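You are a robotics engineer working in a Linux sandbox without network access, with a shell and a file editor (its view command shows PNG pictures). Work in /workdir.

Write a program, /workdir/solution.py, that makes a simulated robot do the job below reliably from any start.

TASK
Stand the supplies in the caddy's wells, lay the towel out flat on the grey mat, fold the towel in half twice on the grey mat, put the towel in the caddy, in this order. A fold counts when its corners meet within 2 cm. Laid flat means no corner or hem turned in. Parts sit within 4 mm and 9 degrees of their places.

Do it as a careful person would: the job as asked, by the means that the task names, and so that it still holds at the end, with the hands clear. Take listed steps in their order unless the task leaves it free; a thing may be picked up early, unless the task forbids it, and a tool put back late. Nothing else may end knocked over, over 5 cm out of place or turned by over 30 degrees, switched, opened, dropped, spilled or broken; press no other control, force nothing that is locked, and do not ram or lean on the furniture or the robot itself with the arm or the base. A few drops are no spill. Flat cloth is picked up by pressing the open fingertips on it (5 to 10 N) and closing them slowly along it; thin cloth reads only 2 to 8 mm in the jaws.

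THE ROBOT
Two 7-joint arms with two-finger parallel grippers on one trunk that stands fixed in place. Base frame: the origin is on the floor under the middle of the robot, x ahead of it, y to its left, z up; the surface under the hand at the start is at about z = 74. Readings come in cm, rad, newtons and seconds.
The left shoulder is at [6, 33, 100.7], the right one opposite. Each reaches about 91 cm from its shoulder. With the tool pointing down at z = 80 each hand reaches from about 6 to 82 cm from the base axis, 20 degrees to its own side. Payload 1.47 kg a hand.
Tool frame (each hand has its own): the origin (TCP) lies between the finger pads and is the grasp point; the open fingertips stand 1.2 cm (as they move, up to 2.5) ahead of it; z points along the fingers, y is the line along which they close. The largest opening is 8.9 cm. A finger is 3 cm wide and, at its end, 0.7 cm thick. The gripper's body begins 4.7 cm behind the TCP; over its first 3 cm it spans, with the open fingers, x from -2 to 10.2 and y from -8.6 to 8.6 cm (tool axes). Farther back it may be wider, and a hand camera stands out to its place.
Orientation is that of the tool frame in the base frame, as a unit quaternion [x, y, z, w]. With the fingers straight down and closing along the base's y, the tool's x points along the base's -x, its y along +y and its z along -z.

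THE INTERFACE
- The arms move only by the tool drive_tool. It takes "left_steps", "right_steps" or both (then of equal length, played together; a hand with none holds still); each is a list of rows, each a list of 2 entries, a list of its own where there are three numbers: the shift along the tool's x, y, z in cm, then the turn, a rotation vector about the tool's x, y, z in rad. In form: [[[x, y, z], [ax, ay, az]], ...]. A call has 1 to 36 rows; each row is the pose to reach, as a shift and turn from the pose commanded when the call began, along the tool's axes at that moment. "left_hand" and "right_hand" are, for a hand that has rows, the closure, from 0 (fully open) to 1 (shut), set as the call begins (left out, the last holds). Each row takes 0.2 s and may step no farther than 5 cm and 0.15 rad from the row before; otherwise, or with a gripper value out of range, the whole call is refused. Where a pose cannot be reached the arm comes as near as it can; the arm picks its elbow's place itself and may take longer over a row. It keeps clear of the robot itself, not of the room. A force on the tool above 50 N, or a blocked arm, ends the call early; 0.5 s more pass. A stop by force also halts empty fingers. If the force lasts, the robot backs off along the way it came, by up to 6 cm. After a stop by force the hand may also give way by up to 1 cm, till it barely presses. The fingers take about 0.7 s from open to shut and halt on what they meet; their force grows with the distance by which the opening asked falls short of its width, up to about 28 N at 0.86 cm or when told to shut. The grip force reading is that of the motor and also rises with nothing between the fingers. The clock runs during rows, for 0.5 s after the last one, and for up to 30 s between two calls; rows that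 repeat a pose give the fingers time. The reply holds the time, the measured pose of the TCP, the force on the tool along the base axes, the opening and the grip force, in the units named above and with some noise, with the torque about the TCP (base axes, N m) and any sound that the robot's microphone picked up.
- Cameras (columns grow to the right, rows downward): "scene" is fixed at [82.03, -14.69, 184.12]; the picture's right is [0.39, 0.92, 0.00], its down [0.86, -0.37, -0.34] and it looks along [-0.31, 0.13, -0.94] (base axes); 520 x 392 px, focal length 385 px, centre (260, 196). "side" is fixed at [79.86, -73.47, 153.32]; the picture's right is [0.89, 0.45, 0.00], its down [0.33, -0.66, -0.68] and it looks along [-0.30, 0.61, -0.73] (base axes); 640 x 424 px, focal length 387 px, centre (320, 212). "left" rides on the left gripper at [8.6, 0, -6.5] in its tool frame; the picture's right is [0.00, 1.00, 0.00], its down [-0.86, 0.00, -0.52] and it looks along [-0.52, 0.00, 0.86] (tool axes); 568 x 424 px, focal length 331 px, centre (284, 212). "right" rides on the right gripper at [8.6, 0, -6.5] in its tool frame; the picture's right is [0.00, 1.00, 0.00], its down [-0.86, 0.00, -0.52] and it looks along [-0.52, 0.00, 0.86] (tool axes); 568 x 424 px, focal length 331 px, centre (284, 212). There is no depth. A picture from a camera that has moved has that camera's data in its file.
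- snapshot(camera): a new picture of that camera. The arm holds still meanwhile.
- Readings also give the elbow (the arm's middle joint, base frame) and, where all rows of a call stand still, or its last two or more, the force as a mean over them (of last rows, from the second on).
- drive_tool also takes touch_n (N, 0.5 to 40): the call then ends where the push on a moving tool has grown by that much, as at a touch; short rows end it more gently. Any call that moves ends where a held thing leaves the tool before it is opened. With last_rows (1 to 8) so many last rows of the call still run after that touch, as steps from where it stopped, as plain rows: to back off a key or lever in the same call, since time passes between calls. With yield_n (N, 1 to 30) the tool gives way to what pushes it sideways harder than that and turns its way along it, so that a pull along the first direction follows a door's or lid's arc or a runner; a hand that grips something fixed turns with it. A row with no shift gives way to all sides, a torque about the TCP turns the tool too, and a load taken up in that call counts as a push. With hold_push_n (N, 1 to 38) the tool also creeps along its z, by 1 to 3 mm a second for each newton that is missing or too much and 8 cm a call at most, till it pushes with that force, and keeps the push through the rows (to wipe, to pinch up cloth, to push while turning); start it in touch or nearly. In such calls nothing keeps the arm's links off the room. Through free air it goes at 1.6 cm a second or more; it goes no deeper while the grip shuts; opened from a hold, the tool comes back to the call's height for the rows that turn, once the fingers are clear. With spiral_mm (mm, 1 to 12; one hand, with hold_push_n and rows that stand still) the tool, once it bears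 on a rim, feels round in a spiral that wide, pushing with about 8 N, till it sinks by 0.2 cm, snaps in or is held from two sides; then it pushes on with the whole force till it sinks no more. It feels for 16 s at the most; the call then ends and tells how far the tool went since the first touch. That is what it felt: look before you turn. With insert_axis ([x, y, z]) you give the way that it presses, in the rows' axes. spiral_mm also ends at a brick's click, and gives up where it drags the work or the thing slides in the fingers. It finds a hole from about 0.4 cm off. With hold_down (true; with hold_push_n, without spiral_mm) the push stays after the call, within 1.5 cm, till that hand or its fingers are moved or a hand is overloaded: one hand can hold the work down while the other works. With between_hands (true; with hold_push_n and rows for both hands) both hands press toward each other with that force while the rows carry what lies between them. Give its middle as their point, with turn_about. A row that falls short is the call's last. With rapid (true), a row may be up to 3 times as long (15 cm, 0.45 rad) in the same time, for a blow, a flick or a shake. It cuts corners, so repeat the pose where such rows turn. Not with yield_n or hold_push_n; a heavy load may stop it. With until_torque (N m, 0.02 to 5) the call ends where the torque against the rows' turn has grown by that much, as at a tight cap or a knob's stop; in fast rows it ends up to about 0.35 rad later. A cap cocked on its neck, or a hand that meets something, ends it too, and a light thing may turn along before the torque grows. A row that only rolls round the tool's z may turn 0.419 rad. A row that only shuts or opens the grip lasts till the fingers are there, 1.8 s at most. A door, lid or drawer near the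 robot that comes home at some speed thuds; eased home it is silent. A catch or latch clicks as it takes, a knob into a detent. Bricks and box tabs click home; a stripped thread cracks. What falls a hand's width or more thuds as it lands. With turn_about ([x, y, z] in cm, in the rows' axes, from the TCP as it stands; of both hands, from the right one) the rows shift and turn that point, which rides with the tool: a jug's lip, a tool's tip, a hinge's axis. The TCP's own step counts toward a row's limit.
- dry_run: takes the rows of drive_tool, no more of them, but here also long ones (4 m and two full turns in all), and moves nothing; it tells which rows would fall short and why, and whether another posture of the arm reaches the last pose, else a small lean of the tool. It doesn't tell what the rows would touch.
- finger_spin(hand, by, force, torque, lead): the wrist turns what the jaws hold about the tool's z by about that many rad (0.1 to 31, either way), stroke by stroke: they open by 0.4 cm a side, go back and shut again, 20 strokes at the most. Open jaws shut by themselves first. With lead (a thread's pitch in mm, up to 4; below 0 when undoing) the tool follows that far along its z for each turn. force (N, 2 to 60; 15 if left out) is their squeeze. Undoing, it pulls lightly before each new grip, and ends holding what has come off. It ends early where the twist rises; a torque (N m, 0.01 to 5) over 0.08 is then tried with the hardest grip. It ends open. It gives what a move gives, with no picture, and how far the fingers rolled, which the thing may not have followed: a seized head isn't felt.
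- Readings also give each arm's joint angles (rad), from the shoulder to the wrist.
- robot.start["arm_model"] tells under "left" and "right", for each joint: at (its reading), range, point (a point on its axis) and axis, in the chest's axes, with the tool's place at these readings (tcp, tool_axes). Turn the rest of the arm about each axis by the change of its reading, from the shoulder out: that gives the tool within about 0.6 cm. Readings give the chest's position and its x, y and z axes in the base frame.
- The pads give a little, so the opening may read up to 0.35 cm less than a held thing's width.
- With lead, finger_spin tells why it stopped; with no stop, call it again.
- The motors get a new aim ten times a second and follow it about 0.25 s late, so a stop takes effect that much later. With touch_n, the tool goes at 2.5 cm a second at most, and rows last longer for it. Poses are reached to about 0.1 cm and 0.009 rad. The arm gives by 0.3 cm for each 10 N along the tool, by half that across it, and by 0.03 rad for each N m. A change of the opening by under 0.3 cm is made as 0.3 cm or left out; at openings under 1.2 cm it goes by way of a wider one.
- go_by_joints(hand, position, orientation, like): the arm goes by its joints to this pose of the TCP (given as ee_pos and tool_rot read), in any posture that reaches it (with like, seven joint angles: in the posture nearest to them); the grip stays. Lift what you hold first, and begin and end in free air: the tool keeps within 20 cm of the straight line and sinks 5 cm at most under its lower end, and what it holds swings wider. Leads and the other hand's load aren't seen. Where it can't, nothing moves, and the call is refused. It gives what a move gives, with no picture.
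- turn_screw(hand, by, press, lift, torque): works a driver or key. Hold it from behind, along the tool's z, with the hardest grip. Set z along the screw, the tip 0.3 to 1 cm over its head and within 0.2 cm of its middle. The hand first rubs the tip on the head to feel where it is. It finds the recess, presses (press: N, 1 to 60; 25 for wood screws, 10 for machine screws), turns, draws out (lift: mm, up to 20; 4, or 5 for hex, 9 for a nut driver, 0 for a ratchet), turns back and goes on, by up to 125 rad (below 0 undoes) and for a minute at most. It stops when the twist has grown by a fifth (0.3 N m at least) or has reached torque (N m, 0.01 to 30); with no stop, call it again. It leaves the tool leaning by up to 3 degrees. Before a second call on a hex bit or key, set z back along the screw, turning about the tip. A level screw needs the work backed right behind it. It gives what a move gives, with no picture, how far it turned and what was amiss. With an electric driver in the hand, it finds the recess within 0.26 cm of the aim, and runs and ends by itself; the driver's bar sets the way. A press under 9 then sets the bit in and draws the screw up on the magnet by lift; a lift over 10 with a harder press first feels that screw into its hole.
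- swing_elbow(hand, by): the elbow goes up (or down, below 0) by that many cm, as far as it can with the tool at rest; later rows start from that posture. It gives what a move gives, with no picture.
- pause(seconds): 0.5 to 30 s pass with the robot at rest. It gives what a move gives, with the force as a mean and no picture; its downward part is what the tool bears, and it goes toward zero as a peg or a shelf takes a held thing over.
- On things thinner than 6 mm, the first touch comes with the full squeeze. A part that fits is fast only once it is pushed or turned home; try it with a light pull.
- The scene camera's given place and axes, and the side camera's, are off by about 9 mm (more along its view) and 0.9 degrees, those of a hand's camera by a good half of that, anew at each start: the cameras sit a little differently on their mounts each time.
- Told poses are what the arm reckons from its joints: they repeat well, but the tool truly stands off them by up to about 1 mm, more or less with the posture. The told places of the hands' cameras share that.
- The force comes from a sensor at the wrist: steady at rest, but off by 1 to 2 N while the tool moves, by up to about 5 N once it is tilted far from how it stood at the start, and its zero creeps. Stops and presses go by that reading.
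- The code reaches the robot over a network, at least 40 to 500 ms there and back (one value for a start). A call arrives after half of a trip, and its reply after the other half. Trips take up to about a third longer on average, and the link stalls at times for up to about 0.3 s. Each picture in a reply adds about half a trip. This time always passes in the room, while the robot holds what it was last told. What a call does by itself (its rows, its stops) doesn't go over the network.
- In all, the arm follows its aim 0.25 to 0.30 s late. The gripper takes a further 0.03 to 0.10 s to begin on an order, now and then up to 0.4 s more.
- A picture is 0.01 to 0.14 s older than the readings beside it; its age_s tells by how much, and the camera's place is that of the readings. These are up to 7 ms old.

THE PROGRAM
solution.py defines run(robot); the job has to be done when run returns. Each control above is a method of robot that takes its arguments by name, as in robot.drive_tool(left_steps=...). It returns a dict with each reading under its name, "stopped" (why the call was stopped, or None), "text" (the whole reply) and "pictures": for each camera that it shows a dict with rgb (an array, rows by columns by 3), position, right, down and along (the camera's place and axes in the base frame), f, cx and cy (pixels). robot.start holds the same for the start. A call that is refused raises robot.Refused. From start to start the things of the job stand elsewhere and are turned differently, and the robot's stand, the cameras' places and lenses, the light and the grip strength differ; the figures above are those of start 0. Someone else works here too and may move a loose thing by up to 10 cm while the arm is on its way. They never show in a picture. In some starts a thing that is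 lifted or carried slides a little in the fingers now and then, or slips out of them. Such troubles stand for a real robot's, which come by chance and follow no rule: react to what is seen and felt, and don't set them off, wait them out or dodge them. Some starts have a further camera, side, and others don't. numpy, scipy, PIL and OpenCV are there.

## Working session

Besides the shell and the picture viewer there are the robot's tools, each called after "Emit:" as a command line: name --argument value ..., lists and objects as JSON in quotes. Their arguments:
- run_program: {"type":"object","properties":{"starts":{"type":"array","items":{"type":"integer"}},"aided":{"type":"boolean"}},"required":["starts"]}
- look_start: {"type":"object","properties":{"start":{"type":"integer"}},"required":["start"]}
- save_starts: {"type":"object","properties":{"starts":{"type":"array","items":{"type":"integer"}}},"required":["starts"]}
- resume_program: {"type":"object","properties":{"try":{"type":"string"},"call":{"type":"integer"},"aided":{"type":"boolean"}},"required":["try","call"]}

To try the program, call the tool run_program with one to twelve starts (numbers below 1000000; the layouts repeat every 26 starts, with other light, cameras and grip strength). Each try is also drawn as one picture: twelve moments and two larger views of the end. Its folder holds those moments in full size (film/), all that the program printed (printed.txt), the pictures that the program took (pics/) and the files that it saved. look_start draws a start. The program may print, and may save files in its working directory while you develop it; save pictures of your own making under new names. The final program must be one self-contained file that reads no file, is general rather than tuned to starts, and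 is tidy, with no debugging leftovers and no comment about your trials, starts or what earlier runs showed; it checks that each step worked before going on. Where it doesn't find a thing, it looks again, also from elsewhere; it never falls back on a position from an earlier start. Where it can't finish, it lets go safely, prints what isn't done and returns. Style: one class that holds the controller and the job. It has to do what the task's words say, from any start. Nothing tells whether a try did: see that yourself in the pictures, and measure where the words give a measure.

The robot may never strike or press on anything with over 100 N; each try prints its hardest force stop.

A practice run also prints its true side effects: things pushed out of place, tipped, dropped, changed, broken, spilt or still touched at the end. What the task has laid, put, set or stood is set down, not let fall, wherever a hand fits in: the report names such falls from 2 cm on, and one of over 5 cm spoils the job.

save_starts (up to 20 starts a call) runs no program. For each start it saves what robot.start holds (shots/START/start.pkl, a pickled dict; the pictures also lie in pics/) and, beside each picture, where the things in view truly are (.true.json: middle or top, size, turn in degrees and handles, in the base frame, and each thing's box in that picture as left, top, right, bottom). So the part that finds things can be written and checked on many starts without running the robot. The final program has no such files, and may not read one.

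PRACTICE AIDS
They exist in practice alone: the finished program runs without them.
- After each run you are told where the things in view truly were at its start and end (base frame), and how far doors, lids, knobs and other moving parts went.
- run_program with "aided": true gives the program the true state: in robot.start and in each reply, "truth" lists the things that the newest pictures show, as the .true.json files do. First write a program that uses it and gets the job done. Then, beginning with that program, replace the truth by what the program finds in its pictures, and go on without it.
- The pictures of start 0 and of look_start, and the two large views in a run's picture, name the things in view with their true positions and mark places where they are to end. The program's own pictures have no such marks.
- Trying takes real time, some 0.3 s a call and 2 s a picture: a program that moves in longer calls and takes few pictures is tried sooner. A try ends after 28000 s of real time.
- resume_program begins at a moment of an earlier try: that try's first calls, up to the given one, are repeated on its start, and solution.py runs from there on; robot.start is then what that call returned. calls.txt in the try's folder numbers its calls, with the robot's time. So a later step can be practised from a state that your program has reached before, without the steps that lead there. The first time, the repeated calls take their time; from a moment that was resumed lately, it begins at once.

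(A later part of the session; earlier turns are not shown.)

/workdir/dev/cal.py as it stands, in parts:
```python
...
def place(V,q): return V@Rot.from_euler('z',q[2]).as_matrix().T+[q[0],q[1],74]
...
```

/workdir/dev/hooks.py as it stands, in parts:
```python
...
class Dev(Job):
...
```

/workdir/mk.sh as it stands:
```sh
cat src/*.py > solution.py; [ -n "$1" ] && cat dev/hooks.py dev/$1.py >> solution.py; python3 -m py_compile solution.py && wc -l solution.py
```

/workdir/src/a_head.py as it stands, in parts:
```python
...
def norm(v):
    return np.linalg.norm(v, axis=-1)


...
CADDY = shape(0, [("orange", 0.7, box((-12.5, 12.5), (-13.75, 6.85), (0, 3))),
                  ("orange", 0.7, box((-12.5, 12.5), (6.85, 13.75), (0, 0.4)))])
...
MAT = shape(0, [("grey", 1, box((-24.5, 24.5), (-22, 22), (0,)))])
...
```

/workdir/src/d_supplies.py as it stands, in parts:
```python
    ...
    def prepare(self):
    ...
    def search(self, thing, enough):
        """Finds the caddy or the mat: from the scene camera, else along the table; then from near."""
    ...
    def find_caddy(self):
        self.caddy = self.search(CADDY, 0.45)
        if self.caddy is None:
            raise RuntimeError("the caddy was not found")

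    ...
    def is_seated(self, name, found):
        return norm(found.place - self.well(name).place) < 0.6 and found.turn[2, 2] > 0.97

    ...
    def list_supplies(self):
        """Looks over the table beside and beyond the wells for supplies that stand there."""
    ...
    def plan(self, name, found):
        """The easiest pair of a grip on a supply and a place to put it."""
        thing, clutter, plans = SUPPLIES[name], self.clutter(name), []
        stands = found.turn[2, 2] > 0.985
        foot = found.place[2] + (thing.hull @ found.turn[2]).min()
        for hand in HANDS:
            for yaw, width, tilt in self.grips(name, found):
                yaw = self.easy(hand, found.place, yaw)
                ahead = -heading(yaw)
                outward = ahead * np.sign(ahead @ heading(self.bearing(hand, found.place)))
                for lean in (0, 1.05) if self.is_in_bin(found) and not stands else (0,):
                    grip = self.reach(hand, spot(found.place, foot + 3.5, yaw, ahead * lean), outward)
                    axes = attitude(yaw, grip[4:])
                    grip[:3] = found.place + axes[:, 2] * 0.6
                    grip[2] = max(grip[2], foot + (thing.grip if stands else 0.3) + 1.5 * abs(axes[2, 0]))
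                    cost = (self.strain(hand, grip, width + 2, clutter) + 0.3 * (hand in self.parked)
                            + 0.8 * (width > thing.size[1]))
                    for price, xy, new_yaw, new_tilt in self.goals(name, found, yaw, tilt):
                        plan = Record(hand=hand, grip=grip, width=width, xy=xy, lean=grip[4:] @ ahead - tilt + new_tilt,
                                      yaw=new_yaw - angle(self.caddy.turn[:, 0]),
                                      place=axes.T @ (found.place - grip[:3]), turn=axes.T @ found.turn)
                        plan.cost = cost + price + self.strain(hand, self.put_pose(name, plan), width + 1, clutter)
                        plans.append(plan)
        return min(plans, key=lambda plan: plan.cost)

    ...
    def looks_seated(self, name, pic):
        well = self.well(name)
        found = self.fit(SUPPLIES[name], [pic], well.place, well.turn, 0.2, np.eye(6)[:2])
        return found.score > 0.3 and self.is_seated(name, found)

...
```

```bash
cd /workdir && cat dev/hooks.py dev/run_sup.py dev/t4.py && cat dev/base5.py
```

```text
import pickle, time, traceback
np.set_printoptions(precision=2, suppress=True, linewidth=220)
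_log = open('log.txt', 'w', buffering=1)
def log(*a): print(*a, file=_log)
def _short(v):
    if isinstance(v, Record):
        if hasattr(v, 'rgb'): return 'pic'
        return '{' + ' '.join(f'{k}={_short(x)}' for k, x in vars(v).items() if k not in ('parts', 'hull')) + '}'
    if isinstance(v, np.ndarray):
        if v.shape == (3, 3): return f'(yaw{np.degrees(angle(v[:,0])):.0f} z{v[:,2]})'
        return str(v) if v.size < 13 else f'array{v.shape}'
    if isinstance(v, (list, tuple)): return '[' + ','.join(_short(x) for x in v[:5]) + ']'
    if isinstance(v, float): return f'{v:.2f}'
    return str(v)[:40]
class Dev(Job):
    def __init__(s, robot):
        s.truth = {}; s.n = 0; s.t0 = time.time(); s.depth = 0; s.notes = []
        super().__init__(robot); s.note(robot.start)
        snap = robot.snapshot
        class R:
            Refused = robot.Refused; start = robot.start
            def __getattr__(_, k): return getattr(robot, k)
            def snapshot(_, camera):
                rep = snap(camera=camera); s.note(rep)
                tag = '/'.join([f.name for f in traceback.extract_stack() if f.name not in ('picture', 'look', 'snapshot', 'w', '<listcomp>', '<genexpr>')][-2:])
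                pic = dict(rep['pictures'][camera]); pic['rgb'] = cv2.imencode('.png', pic['rgb'])[1]
                pickle.dump(dict(pic=pic, cam=camera, truth=s.truth, tag=tag, mounts=s.mounts, read={k: v for k, v in s.now.items() if k not in ('pictures', 'truth')}), open(f'snap{s.n:03d}_{camera}.pkl', 'wb'))
                log(' ' * s.depth, 'SNAP', s.n, camera, tag, f'wall={time.time()-s.t0:.0f}', s.tow() if s.mat is not None else ''); s.n += 1
                return rep
        s.robot = R()
    def tow(s):
        t = s.truth.get('towel')
        return '' if not t else f"{(np.array(t['own_corners'])-np.r_[s.mat.place[:2],74]).ravel().round(1)} {t['lies_open']}"
    def note(s, rep):
        for t in rep.get('truth', []) or []: s.truth[t['name']] = t
    def drive(s, steps, opening=None, **kw):
        ok = super().drive(steps, opening, **kw); s.note(s.now)
        for h in steps: log(' ' * s.depth, f'drive {h[0]} n={len(steps[h])} t={s.now["t"]:.0f} o={_short(opening)}>{s.opening(h)}', s.pose(h), 'F', np.array(s.now[h + '_ft_force']), 'q', np.array(s.now[h + '_joint angles']).round(1), *kw, (s.now['stopped'] or '')[:110])
        if s.now['stopped'] and 'limit' in s.now['stopped']: s.notes.append('FORCE')
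        return ok
    def move(s, ways, *a, **kw):
        ok = super().move(ways, *a, **kw)
        if not ok and not s.now['stopped']: log('SHORT', {h: w[-1] for h, w in ways.items()}, s.now['text'][-400:].replace('\n', '|')); s.notes.append('short')
        return ok
def trace(*names):
    for name in names:
        def wrapit(f, name):
            def w(s, *a, **kw):
                log(' ' * s.depth + '>' + name, *[_short(x) for x in a if not (isinstance(x, Record) and hasattr(x, 'parts'))]); s.depth += 1
                try: r = f(s, *a, **kw)
                finally: s.depth -= 1
                t = s.truth.get(a[0]) if a and isinstance(a[0], str) else None
                log(' ' * s.depth + '<' + name, _short(r), *(['TRUE', t['centre'], t['yaw'], t['tilt']] if t else []))
                return r
            return w
        if hasattr(Dev, name): setattr(Dev, name, wrapit(getattr(Dev, name), name))
trace('set_mount', 'search', 'locate', 'fit', 'examine', 'hunt', 'plan', 'pick', 'put', 'looks_seated', 'stand_supply', 'go_by_joints', 'let_go')
def run(robot):
    j=Dev(robot); h=Dev.hunt
    def hunt(name): j.notes.append('hunt '+name[:4]); return h(j,name)
    j.hunt=hunt
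    try: j.prepare(); j.stand_supplies()
    except RuntimeError as e: print('FAIL',e)
    j.mat=j.search(MAT,.15); print(j.notes, _short(j.mat))
import sys; sys.path.insert(0,'/workdir')
from tools import *
import glob,time
np.set_printoptions(precision=2,suppress=True,linewidth=200)
exec(''.join(open(f).read() for f in sorted(glob.glob('/workdir/src/*.py'))))
def job(run,st):
    S=snaps(f'{run}_start{st}'); J=Job(Record(start=load(st%26))); sc=S[0]['pic']
    S=[p for p in S if p['tag']!='scene' and norm(p['pic']['position']-p['read']['left_ee_pos'])<12]
    J.set_mount('left',[p['pic'] for p in S if p['tag'] in('cal','over')][-3:])
    for p in S: p['P']=J.hand_picture('left',p['pic'],np.array(p['read']['left_ee_pos'])-TABLE,Rotation.from_quat(p['read']['left_tool_rot']).as_matrix())
    return J,S,J.develop(sc,sc['position']-TABLE,np.column_stack([sc['right'],sc['down'],sc['along']]))
if __name__=='__main__':
  for st in (0,2,6,14,17,19,22,23,25):
    J,S,sc=job('013',st); T=S[0]['truth']; q=np.array(T['caddy']['top'][:2])+[0,3.4]; t0=time.time()
    g=J.locate(CADDY,[sc],np.array([48,0]),90); m=J.locate(MAT,[sc],np.array([48,0]),90); t1=time.time()-t0
    P=[p['P'] for p in S if p['tag']=='cal'][-3:][::2]; F=[J.fit(CADDY,P,g.place,spin(k*np.pi/2)@g.turn,2.) for k in range(4)]; J.caddy=c=max(F,key=lambda f:f.score)
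    print(st,'scene',g.place[:2]-q,g.score.round(2),'mat',m.place[:2]-T['grey mat']['top'][:2],m.score.round(2),'| near',c.place[:2]-q,angle(c.turn[:,0]).round(3),np.sort([f.score for f in F]),round(t1,1))
    P=[p['P'] for p in S if p['tag']=='over']; out=[]; t0=time.time()
    for n,th in SUPPLIES.items():
        f=J.locate(th,P,J.in_caddy(14,12),35,floor=J.floor); J.places[n]=f; out.append(np.r_[norm(f.place[:2]-T[n]['centre'][:2]),f.score])
    t1=time.time()-t0; t0=time.time(); pl=[J.plan(n,J.places[n]) for n in SUPPLIES]
    print('   ',*out,round(t1,1),[(p.hand[0],round(float(p.cost),1)) for p in pl],round(time.time()-t0,1))
    out=[]
    for p,n in zip([p for p in S if p['tag']=='placed'],[n for n in SUPPLIES if st!=25 or n!='grease pot']):
        T=p['truth']; J.caddy=Record(place=np.r_[np.array(T['caddy']['top'][:2])+[0,3.4],0],turn=spin(np.radians(T['caddy']['yaw']-90))); w=J.well(n); f=J.fit(SUPPLIES[n],[p['P']],w.place,w.turn,.2,np.eye(6)[:2]); out.append(np.r_[norm(f.place-w.place),f.score])
    print('    seated',*out)
import numpy as np, cv2, time, pickle
from scipy.spatial.transform import Rotation as Rot
np.set_printoptions(precision=2,suppress=True,linewidth=200)
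TABLE=74.; TIP=2.45; WIDE=8.9
DOWN=np.diag([-1.,1.,-1.])
SH={'left':np.array([6,33,100.7]),'right':np.array([6,-33,100.7])}
def U(a): return np.array([np.cos(a),np.sin(a)])
def ang(v): return np.arctan2(v[1],v[0])
def norm(v): return np.linalg.norm(v,axis=-1)
def unit(v): return v/norm(v)
def wrap(a,per=2*np.pi): return (a+per/2)%per-per/2
def att(yaw,lean=(0,0)):
    return Rot.from_rotvec([lean[1],-lean[0],0]).as_matrix()@Rot.from_euler('z',yaw).as_matrix()@DOWN
def W(xy,h,yaw,lean=(0,0)): return np.r_[xy[:2],TABLE+h,yaw,lean]
_log=open('log.txt','w',buffering=1)
def log(*a): print(*a,file=_log)
def perp(v): return np.array([-v[1],v[0]])
class B:
    def __init__(s,robot):
        s.r=robot; s.now={}; s.n=0; s.truth={}; s.take(robot.start); s.t0=time.time()
    def take(s,rep):
        s.now.update(rep)
        for t in rep.get('truth',[]) or []: s.truth[t['name']]=t
        return rep
    def tcp(s,h): return np.array(s.now[h+'_ee_pos'],float)
    def rot(s,h): return Rot.from_quat(s.now[h+'_tool_rot']).as_matrix()
    def force(s,h): return np.array(s.now[h+'_ft_force'])
    def psi(s,h,p): return ang(np.array(p[:2])-SH[h][:2])
    def pose(s,h):
        R=s.rot(h); z=R[:,2]; lean=U(ang(z))*np.arccos(np.clip(-z[2],-1,1))
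        Y=R.T@att(0,lean); y=np.arctan2(Y[1,0],Y[0,0]); q=s.now[h+'_joint angles'][6]
        near=s.psi(h,s.tcp(h))+np.pi+(q if h=='left' else -q)
        return np.r_[s.tcp(h)+TIP*z,near+wrap(y-near),lean]
    def reach(s,h,w,u=None):
        leans=w[4:]+np.outer(np.linspace(0,1.5,151),U(s.psi(h,w)) if u is None else u); a=np.maximum(norm(leans),1e-6)
        z=np.c_[leans*(np.sin(a)/a)[:,None],-np.cos(a)]
        d=w[:3]-(24.7+TIP)*z-SH[h]; al=(d*z).sum(1)
        span=np.hypot(al,norm(d-al[:,None]*z)-7.6)+2*a
        k=np.argmin(np.maximum(span,63.))
        return np.r_[w[:4],leans[k]]
    def yaw(s,h,p,y,per=np.pi):
        c=s.psi(h,p)+np.pi
        return c+wrap(y-c,per)
    def move(s,ways,step=4.5,turn=.135,opening=None,**kw):
        H=list(ways); a=np.array([s.pose(h) for h in H]); poses=[]
        for goal in zip(*ways.values()):
            b=np.array(goal); n=int(norm(b-a).max()/2)+4
            line=np.array([a]+[[s.reach(h,w) for h,w in zip(H,a+(b-a)*k/n)] for k in range(1,n+1)])
            d=np.diff(line,axis=0); cost=np.maximum(norm(d[...,:3])/step,(norm(d[...,3:])+.4*np.abs(d[...,3])*norm(line[1:,:,4:]).clip(0,1))/turn).max(1)
            c=np.r_[0,np.cumsum(cost+1e-6)]; t=np.linspace(0,c[-1],int(np.ceil(c[-1]))+1)[1:]
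            poses+=list(np.stack([np.interp(t,c,col) for col in line.reshape(n+1,-1).T],1).reshape(len(t),-1,6)); a=line[-1]
        while poses:
            part,poses=poses[:36],poses[36:]; k={}
            for i,h in enumerate(H):
                p0,R0=s.tcp(h),s.rot(h); Rs=[att(q[i,3],q[i,4:]) for q in part]
                k[h+'_steps']=[[(R0.T@(q[i,:3]-TIP*R[:,2]-p0)).tolist(),Rot.from_matrix(R0.T@R).as_rotvec().tolist()] for q,R in zip(part,Rs)]
                if opening is not None: k[h+'_hand']=1-opening/WIDE
            rep=s.take(s.r.drive_tool(**k,**kw))
            e=np.array([s.pose(h) for h in H])-part[-1]
            for i,h in enumerate(H): log(f'move {h} n={len(part)} t={rep["t"]:.1f}',s.pose(h),'err',e[i,:4],'F',s.force(h),'open',rep[h+'_opening'],np.array(rep[h+'_joint angles']),rep['stopped'] or '')
            if rep['stopped'] or (norm(e[:,:3]).max()>1.5 and not kw): log('SHORT',rep['text'][:300].replace('\n',' | ')); return False
        return True
    def go(s,h,*way,**kw): return s.move({h:way},**kw)
    def hold(s,H,n,opening=None,**kw):
        H=[H] if isinstance(H,str) else H; a={}
        for h in H:
            a[h+'_steps']=[[[0,0,0],[0,0,0]]]*n
            if opening is not None: a[h+'_hand']=1-opening/WIDE
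        rep=s.take(s.r.drive_tool(**a,**kw))
        for h in H: log(f'hold {h} o={opening} t={rep["t"]:.1f}',s.pose(h)[:3],'F',s.force(h),'open',rep[h+'_opening'],rep['stopped'] or '')
        return rep
    def up(s,h,H,**kw):
        p=s.pose(h); p[2]=max(p[2],TABLE+H); return s.go(h,p,**kw)
    def park(s,h,joints=False):
        sg=1 if h=='left' else -1; p=np.array([32,sg*42,110.]); psi=s.psi(h,p)
        if joints:
            s.take(s.r.go_by_joints(hand=h,position=p.tolist(),orientation=Rot.from_matrix(att(psi+np.pi)).as_quat().tolist(),like=[-sg*psi,-.5,0,2.2,0,1.3,0]))
            log('park',h,s.pose(h),np.array(s.now[h+'_joint angles']))
        else:
            q=s.pose(h); q[2]=max(q[2],TABLE+16); s.go(h,q,W(p,33,psi+np.pi))
    def snap(s,c,tag=''):
        if c not in s.r.start['pictures']: return
        rep=s.take(s.r.snapshot(camera=c)); p=rep['pictures'][c]
        pickle.dump(dict(pic=p,truth=s.truth,tag=tag,read={k:v for k,v in s.now.items() if k not in('pictures','truth')}),open(f'snap{s.n:03d}_{c}.pkl','wb'))
        log('SNAP',s.n,c,tag,f'wall={time.time()-s.t0:.0f}',{k:v for k,v in s.truth.get('towel',{}).items() if k in('own_corners','lies_open','top_z')}); s.n+=1
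        return p
    def corners(s): return np.array(s.truth['towel']['own_corners'])
    def look(s,h,c,tag='',H=42):
        psi=s.psi(h,c); yaw=psi+np.pi
        for a in np.arange(.45,1.4,.05):
            R=att(yaw,U(psi)*a); ray=R@np.array([-.43,0,.91])
            w=np.r_[np.r_[c,TABLE]+ray/ray[2]*H-R@[8.6,0,-6.5-TIP],yaw,U(psi)*a]
            if np.allclose(s.reach(h,w),w): break
        q=s.pose(h); q[2]=max(q[2],TABLE+10)
        s.go(h,q,w,opening=WIDE)
        return s.snap(h,tag)
    def outline(s,pic):
        im=cv2.GaussianBlur(pic['rgb'].astype(np.float32),(0,0),1); S=im.sum(2)+20
        m=(((im[...,2]-im[...,0])/S>.13)&(im[...,2]>1.2*im[...,1])).astype(np.uint8)
        m=cv2.morphologyEx(m,cv2.MORPH_CLOSE,np.ones((5,5),np.uint8))
        c=max(cv2.findContours(m,cv2.RETR_EXTERNAL,cv2.CHAIN_APPROX_NONE)[0],key=cv2.contourArea)[:,0].astype(float)
        r=pic['along']+np.outer((c[:,0]-pic['cx'])/pic['f'],pic['right'])+np.outer((c[:,1]-pic['cy'])/pic['f'],pic['down'])
        return (pic['position']+r*((74.4-pic['position'][2])/r[:,2])[:,None])[:,:2]
    def pinch(s,h,c,d,inset=1.,o=4.,tilt=.1,push=7):
        g=c+d*inset; yaw=s.yaw(h,g,ang(d)+np.pi/2); u=perp(d)*np.sign(perp(d)@U(s.psi(h,g)))
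        w=s.reach(h,W(g,2,yaw,d*tilt),u)
        if norm(w[4:])>.8: w=s.reach(h,W(g,2,yaw,d*tilt))
        R=att(yaw,w[4:]); low=1.5*abs(R[2,0])+(o/2+.7)*abs(R[2,1]); g=g+u*min(1.5,4*abs(R[2,0]))*.7
        at=lambda z: np.r_[np.r_[g,TABLE+low+.3]+R[:,2]/R[2,2]*z,w[3:]]
        q=s.pose(h); q[2]=max(q[2],TABLE+8)
        if norm(q[:2]-g)<4: q=at(3)
        s.go(h,q,*([at(8)] if q[2]>TABLE+7 else []),at(2.5),at(1.),at(.5),opening=o)
        s.hold(h,5,hold_push_n=push)
        s.hold(h,2,opening=0,hold_push_n=push)
        s.go(h,at(2.)+np.r_[d*.5,0,0,0,0],step=2); got=s.now[h+'_opening']
        C=s.corners(); k=np.argmin(norm(C-s.pose(h)[:3])); r=C[k]-s.pose(h)[:3]
        log('PINCH',h,'k',k,'open',got,'rel',np.array([r[:2]@d,r[:2]@perp(d),r[2]]),'lean',norm(w[4:]).round(2))
        return got>.14
    def seize(s,h,c,d,first={}):
        for kw in (first,dict(inset=1.6,o=5),dict(inset=2.2,tilt=0)):
            if s.pinch(h,c,d,**kw): return True
        return False
    def corner(s,h,c,b):
        if norm(s.reach(h,W(c,2,0))[4:])<.05: return s.seize(h,c,b)
        u=U(s.psi(h,c)); d,e=sorted([U(ang(b)+np.pi/4),U(ang(b)-np.pi/4)],key=lambda v:abs(v@u))
        return s.seize(h,c+e*1.6,d)
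    def release(s,H,o=3.):
        H=[H] if isinstance(H,str) else H
        s.hold(H,2,opening=o)
        s.move({h:[s.pose(h)+np.r_[-att(0,s.pose(h)[4:])[:,2]*3,0,0,0],s.pose(h)+[0,0,10,0,0,0]] for h in H},step=3)
    def snapc(s,c,r=1.2):
        C=s.corners()[:,:2]; k=np.argmin(norm(C-c)); log('SEEN',c,'k',k,'off',C[k]-c)
        return C[k] if norm(C[k]-c)<r else c
    def taut(s,at,w0,w1):
        for w in np.arange(w0,w1+.1,1.2):
            s.move({h:[p,p] for h,p in at(w).items()},step=2)
            u=unit(s.pose('right')[:3]-s.pose('left')[:3]); T=(s.force('left')-s.force('right'))@u/2
            log('TAUT',w.round(1),T.round(2))
            if w==w0: T0=min(T,.8)
            if T-T0>1.2: break
        return w
    def gap(s): return norm(s.pose('left')[:2]-s.pose('right')[:2])
    def setup(s):
        s.m=m=np.array(s.truth['grey mat']['top'][:2]); s.cad=np.array(s.truth['caddy']['top'][:2])
        s.M,s.O,s.sg=('right','left',1) if s.m[1]<0 else ('left','right',-1)
        dy=abs(m[1]+s.sg*19-SH[s.O][1]); s.xf=np.clip(6+np.sqrt(80**2-dy**2),m[0]+6.5,m[0]+15); s.ye=m[1]+s.sg*(19.5 if s.xf>m[0]+7 else 21.3)-.5
    def spread(s,pts):
        m,M,O,sg=s.m,s.M,s.O,s.sg
        N=m+[-18,15*sg]; d=U(-sg*np.pi/4); n=U(sg*np.pi/4); mid=pts.mean(0)
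        c=s.snapc(pts[np.argmax(norm(pts-mid)+.5*(pts-mid)@unit(m-mid))],3)
        if not s.corner(M,c,unit(mid-c)): return
        y=s.pose(M)[3]; y2=s.yaw(M,m,ang(d)+np.pi/2); aim=N.copy()
        s.go(M,W(c,10,y),W(m+[8,-2],32,y),W(m+[-6,0],54,y2),step=3.5)
        for _ in range(3):
            s.go(M,W(aim-d*6,54,y2),W(aim-d*6,50,y2),W(aim+d*22,24,y2),W(N+d*48,4,y2),step=3.5)
            pts=s.outline(s.look(O,N+d*4,'tube',28)); F=s.pose(M)[:2]
            c=s.snapc(pts[np.argmax(norm(pts-F))]); log('LENGTH',norm(c-F),c-N,norm(c-SH[O][:2]))
            if norm(c-SH[O][:2])<81: break
            aim+=np.clip(N-c,-8,8); s.park(O); s.go(M,W(N+d*25,28,y2),W(N+d*5,54,y2),step=3.5)
        if not s.corner(O,c,unit(F-c)): s.release(M); s.park(O); return
        yo,ym=s.pose(O)[3],s.pose(M)[3]; mid=N+d*24; w=s.gap()
        at=lambda w,off=22,h=30:{O:W(mid+n*off-d*24,h,yo),M:W(mid+n*off+d*(w-24),h,ym)}
        s.move({h:[p,q] for (h,p),q in zip(at(w-2,0,14).items(),at(w-2).values())},step=3.5)
        w=s.taut(at,w-1,50)-1
        legs=[at(w,22,25),at(w,12,13),at(w,-1,3),at(w,-3,1.5)]
        s.move({h:[l[h] for l in legs] for h in (O,M)},step=3)
        s.release(M)
        pts=s.outline(s.look(M,mid+n*8,'triangle'))
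        A=s.pose(O)[:2]; far=pts[(pts-A)@n>10]
        c=s.snapc(far[np.argmax((far-A)@unit(n+.6*d))]); log('EDGE',norm(c-A))
        if not s.corner(M,c,unit(unit(A-c)+unit(A+d*49-c))): s.release(O); s.park(O); return
        s.lay(False)
    def lay(s,toward,iron=0):
        m,M,O,sg,xf,ye=s.m,s.M,s.O,s.sg,s.xf,s.ye
        yo,ym=s.pose(O)[3],s.pose(M)[3]; w=s.gap(); xn=xf-30
        if toward: yo,ym=[y+wrap(np.pi/2-y,np.pi) for y in (yo,ym)]
        at=lambda w,x=xn+(18 if toward else 6),h=36:{O:W([x,ye],h,yo),M:W([x,ye-sg*w],h,ym)}
        s.move({O:[W(s.pose(O),12,s.pose(O)[3]),at(w-3)[O]],M:[W(s.pose(M),12,s.pose(M)[3]),at(w-3)[M]]},step=3.5)
        w=s.taut(at,w-2,40.5)-.7; log('HELD',w)
        if toward: legs=[at(w,xf+1,33),at(w,xf+1,28),at(w,xf-12,15),at(w,xn+6,3),at(w,xn+2.7,1.2)]
        else:
            if w<32: at0=at; at=lambda w,x,h: at0(w,x,h*1.3)
            legs=[at(w,xn-1,33),at(w,xn-1,28),at(w,xn+12,15),at(w,xf-5,4)]
        s.move({h:[l[h] for l in legs] for h in (O,M)},step=3)
        if iron:
            s.hold((O,M),2,opening=3.5); ways={}
            for h in (O,M):
                p=s.pose(h); p[2]=TABLE+iron+1.5*np.sin(norm(p[4:])); ways[h]=[p,p-[5,0,0,0,0,0],p+[-5,0,10,0,0,0]]
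            s.move(ways,step=2)
        else: s.release((O,M))
        s.park(O)
    def quad(s,pts):
        q=[s.snapc(pts[np.argmax(pts@[a,b*s.sg])]) for a in (-1,1) for b in (1,-1)]
        return np.array(q[:2]),np.array(q[2:])
    def take_edge(s,near,far,first={}):
        e=unit(near[1]-near[0]); d=perp(e)*np.sign(perp(e)[0])
        return all([s.seize(h,near[i]+e*1.6*(1-2*i),d,first) for i,h in enumerate((s.O,s.M))])
    def survey(s,tag): return s.outline(s.look(s.M,np.array([s.xf-15,s.m[1]]),tag,45))
    def arc(s,a,b,hgt,y,end):
        return [W(a+(b-a)*t,z,y) for t,z in ((.1,.55*hgt),(.3,.95*hgt),(.5,hgt),(.7,.9*hgt),(.9,.55*hgt),(1,end))]
    def fold1(s,pts,hgt,inset,o,short):
        near,far=s.quad(pts); H=(s.O,s.M)
        s.take_edge(near,far,dict(inset=inset,o=o))
        A=[s.pose(h) for h in H]; e=unit(far[1]-far[0]); d=perp(e)*np.sign(perp(e)[0])
        ways=lambda: {h:s.arc(A[i][:2],far[i]+e*1.6*(1-2*i)-d*short,hgt,A[i][3],2+1.2*norm(s.reach(h,W(far[i],2,0))[4:])) for i,h in enumerate(H)}
        s.move({h:w[:4] for h,w in ways().items()},step=2.5)
        for i,h in enumerate(H):
            s.snap(h,'mid'); C=s.corners()[:,:2]; c=C[np.argmin(norm(C-far[i]))]; log('MOVED',c-far[i]); far[i]=c
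        s.move({h:w[4:] for h,w in ways().items()},step=2.5); E=np.array([s.pose(h)[:2] for h in H])
        s.release(H); s.park(s.O)
        pts=s.outline(s.look(s.M,np.array([s.xf-8,s.m[1]]),'fold1',42))
        C=s.corners(); out=[]
        for i in (0,1):
            k=s.top[i]; j=s.low[i]; out.append(np.r_[C[k]-C[j],(C[k,:2]-E[i])@d,(C[j,:2]-far[i])@d])
        log('FOLD1',*out); print('f1',(hgt,inset,o,short),*[x.round(1) for x in out]); return pts
    def fold2(s,pts,hgt,inset,o,short):
        h=s.M; (cx,cy),(a,b),th=cv2.minAreaRect(pts.astype(np.float32)); u=U(np.radians(th)+(0 if a>b else np.pi/2)); u*=np.sign(u[1]*s.sg); L=max(a,b); c=np.array([cx,cy])
        log('STRIP',c,a,b); C0=s.corners()
        s.pinch(h,c-u*L/2,u,inset,o); A=s.pose(h); got=s.now[h+'_opening']; E=c+u*(L/2-short)
        w=s.arc(A[:2],E,hgt,A[3],2.5); s.go(h,*w[:4],step=2.5); s.snap(h,'mid2')
        mv=(s.corners()-C0)[[s.top[0],s.low[0]],:2].mean(0); log('MOVED',mv); E=E+mv
        s.go(h,*s.arc(A[:2],E,hgt,A[3],2.5)[4:],step=2.5)
        s.release(h); pts=s.outline(s.look(h,c+u*10,'fold2',35)); C=s.corners()
        print('f2',(hgt,inset,o,short),got,(C[s.top[1]]-C[s.top[0]]).round(1),(C[s.low[1]]-C[s.low[0]]).round(1)); return pts,u
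    def stow(s,pts,u,inset,o,push):
        h=s.M; a=pts@u; b=pts@perp(u); c=u*a.max()+perp(u)*(b.max()+b.min())/2
        s.pinch(h,c,-u,inset,o,push=push); A=s.pose(h); got=s.now[h+'_opening']
        # the body lies towards -u now and towards +x in the caddy
        y=A[3]+wrap(0-ang(-u)); cad=s.cad
        if abs(y-s.psi(h,cad)-np.pi)>2.5: y=A[3]+wrap(np.pi-ang(-u)); f=-1
        else: f=1
        X=np.array([f,0.])
        s.go(h,W(A[:2]-u*8,12,A[3]),W(A[:2]-u*14,26,A[3]),W(cad+X*11,26,y),step=3); s.snap('side','hang')
        s.go(h,W(cad+X*11,19,y),W(cad+X*2,10,y),W(cad-X*(10-inset-o/2),3.5,y),step=2.5); s.snap('side','in')
        s.release(h); s.look(h,cad,'stowed',32); C=s.corners()
        print('stow',(inset,o,push),got,f,(C-np.r_[cad,74]).round(1).ravel())
```

```bash
cd /workdir && python3 - <<'E'
import re
p='src/d_supplies.py'; s=open(p).read()
s=s.replace("self.search(CADDY, 0.45)","self.search(CADDY, 0.36)")
s=s.replace("0.3 * (hand in self.parked)","0.7 * (hand in self.parked)")
s=s.replace("found.score > 0.3 and self.is_seated(name, found)","found.score > 0.42 and self.is_seated(name, found)")
open(p,'w').write(s)
E
cat > dev/run_list.py <<'E'
def run(robot):
    j=Dev(robot)
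    try: j.prepare(); j.find_caddy(); j.list_supplies()
    except RuntimeError as e: print('FAIL',e)
    j.mat=j.search(MAT,.15)
    T=j.truth
    print(j.notes, j.caddy.score.round(2), (j.mat.place[:2]-T['grey mat']['top'][:2]), j.mat.score.round(2), [(n[:4],round(float(norm(f.place[:2]-T[n]['centre'][:2])),1),round(float(f.score),2)) for n,f in j.places.items()])
E
sh mk.sh run_list; cat tools.py show.py
```

```text
793 solution.py
import pickle, json, glob, numpy as np, cv2
def load(i): return pickle.load(open(f'/workdir/shots/{i}/start.pkl','rb'))
def truth(i):
    d={}
    for f in sorted(glob.glob(f'/workdir/shots/{i}/pics/*.true.json')):
        for t in json.load(open(f))['things']: d[t['name']]=t
    return d
def sheet(ims,cols,name,scale=1,labels=None):
    h=max(i.shape[0] for i in ims); w=max(i.shape[1] for i in ims)
    rows=(len(ims)+cols-1)//cols
    out=np.zeros((rows*h,cols*w,3),np.uint8)
    for k,i in enumerate(ims):
        if i.ndim==2: i=np.dstack([i]*3)
        i=np.ascontiguousarray(i.astype(np.uint8))
        if labels is not None: cv2.putText(i,str(labels[k]),(4,18),0,0.6,(255,255,0),2)
        out[k//cols*h:k//cols*h+i.shape[0],k%cols*w:k%cols*w+i.shape[1]]=i
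    if scale!=1: out=cv2.resize(out,None,fx=scale,fy=scale,interpolation=cv2.INTER_AREA if scale<1 else cv2.INTER_CUBIC)
    cv2.imwrite(name,out[...,::-1])
def proj(pic,X):
    d=np.asarray(X,float)-pic['position']; z=d@pic['along']
    return np.stack([pic['cx']+pic['f']*(d@pic['right'])/z,pic['cy']+pic['f']*(d@pic['down'])/z],-1)
def snaps(run): return [pickle.load(open(f,'rb')) for f in sorted(glob.glob(f'/workdir/runs/{run}/snap*.pkl'))]
def marked(p):
    im=p['pic']['rgb'].copy()
    t=p['truth'].get('towel') if p.get('truth') else None
    if t:
        for k,u in enumerate(proj(p['pic'],t['own_corners'])):
            u=tuple(int(np.clip(x,-999,999)) for x in u); cv2.circle(im,u,4,(255,0,0),1); cv2.putText(im,str(k),(u[0]+5,u[1]-5),0,.6,(255,255,0),2)
    cv2.putText(im,str(p.get('tag','')),(5,im.shape[0]-8),0,.7,(255,255,0),2)
    return im
import sys
from tools import *
run,starts,tags=sys.argv[1],sys.argv[2].split(','),sys.argv[3].split(',')
scale=float(sys.argv[4]) if len(sys.argv)>4 else .6
cols=int(sys.argv[5]) if len(sys.argv)>5 else len(tags)
ims=[];lab=[]
for s in starts:
    S=snaps(f'{run}_start{s}')
    for t in tags:
        P=[p for p in S if p['tag']==t.split('#')[0]]
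        k=int(t.split('#')[1]) if '#' in t else -1
        try: im=marked(P[k])
        except IndexError: im=np.zeros((424,568,3),np.uint8)
        if im.shape[1]==640: im=im[:,20:588]
        ims.append(im); lab.append(s)
sheet(ims,cols,'v/a.png',scale,lab)
```

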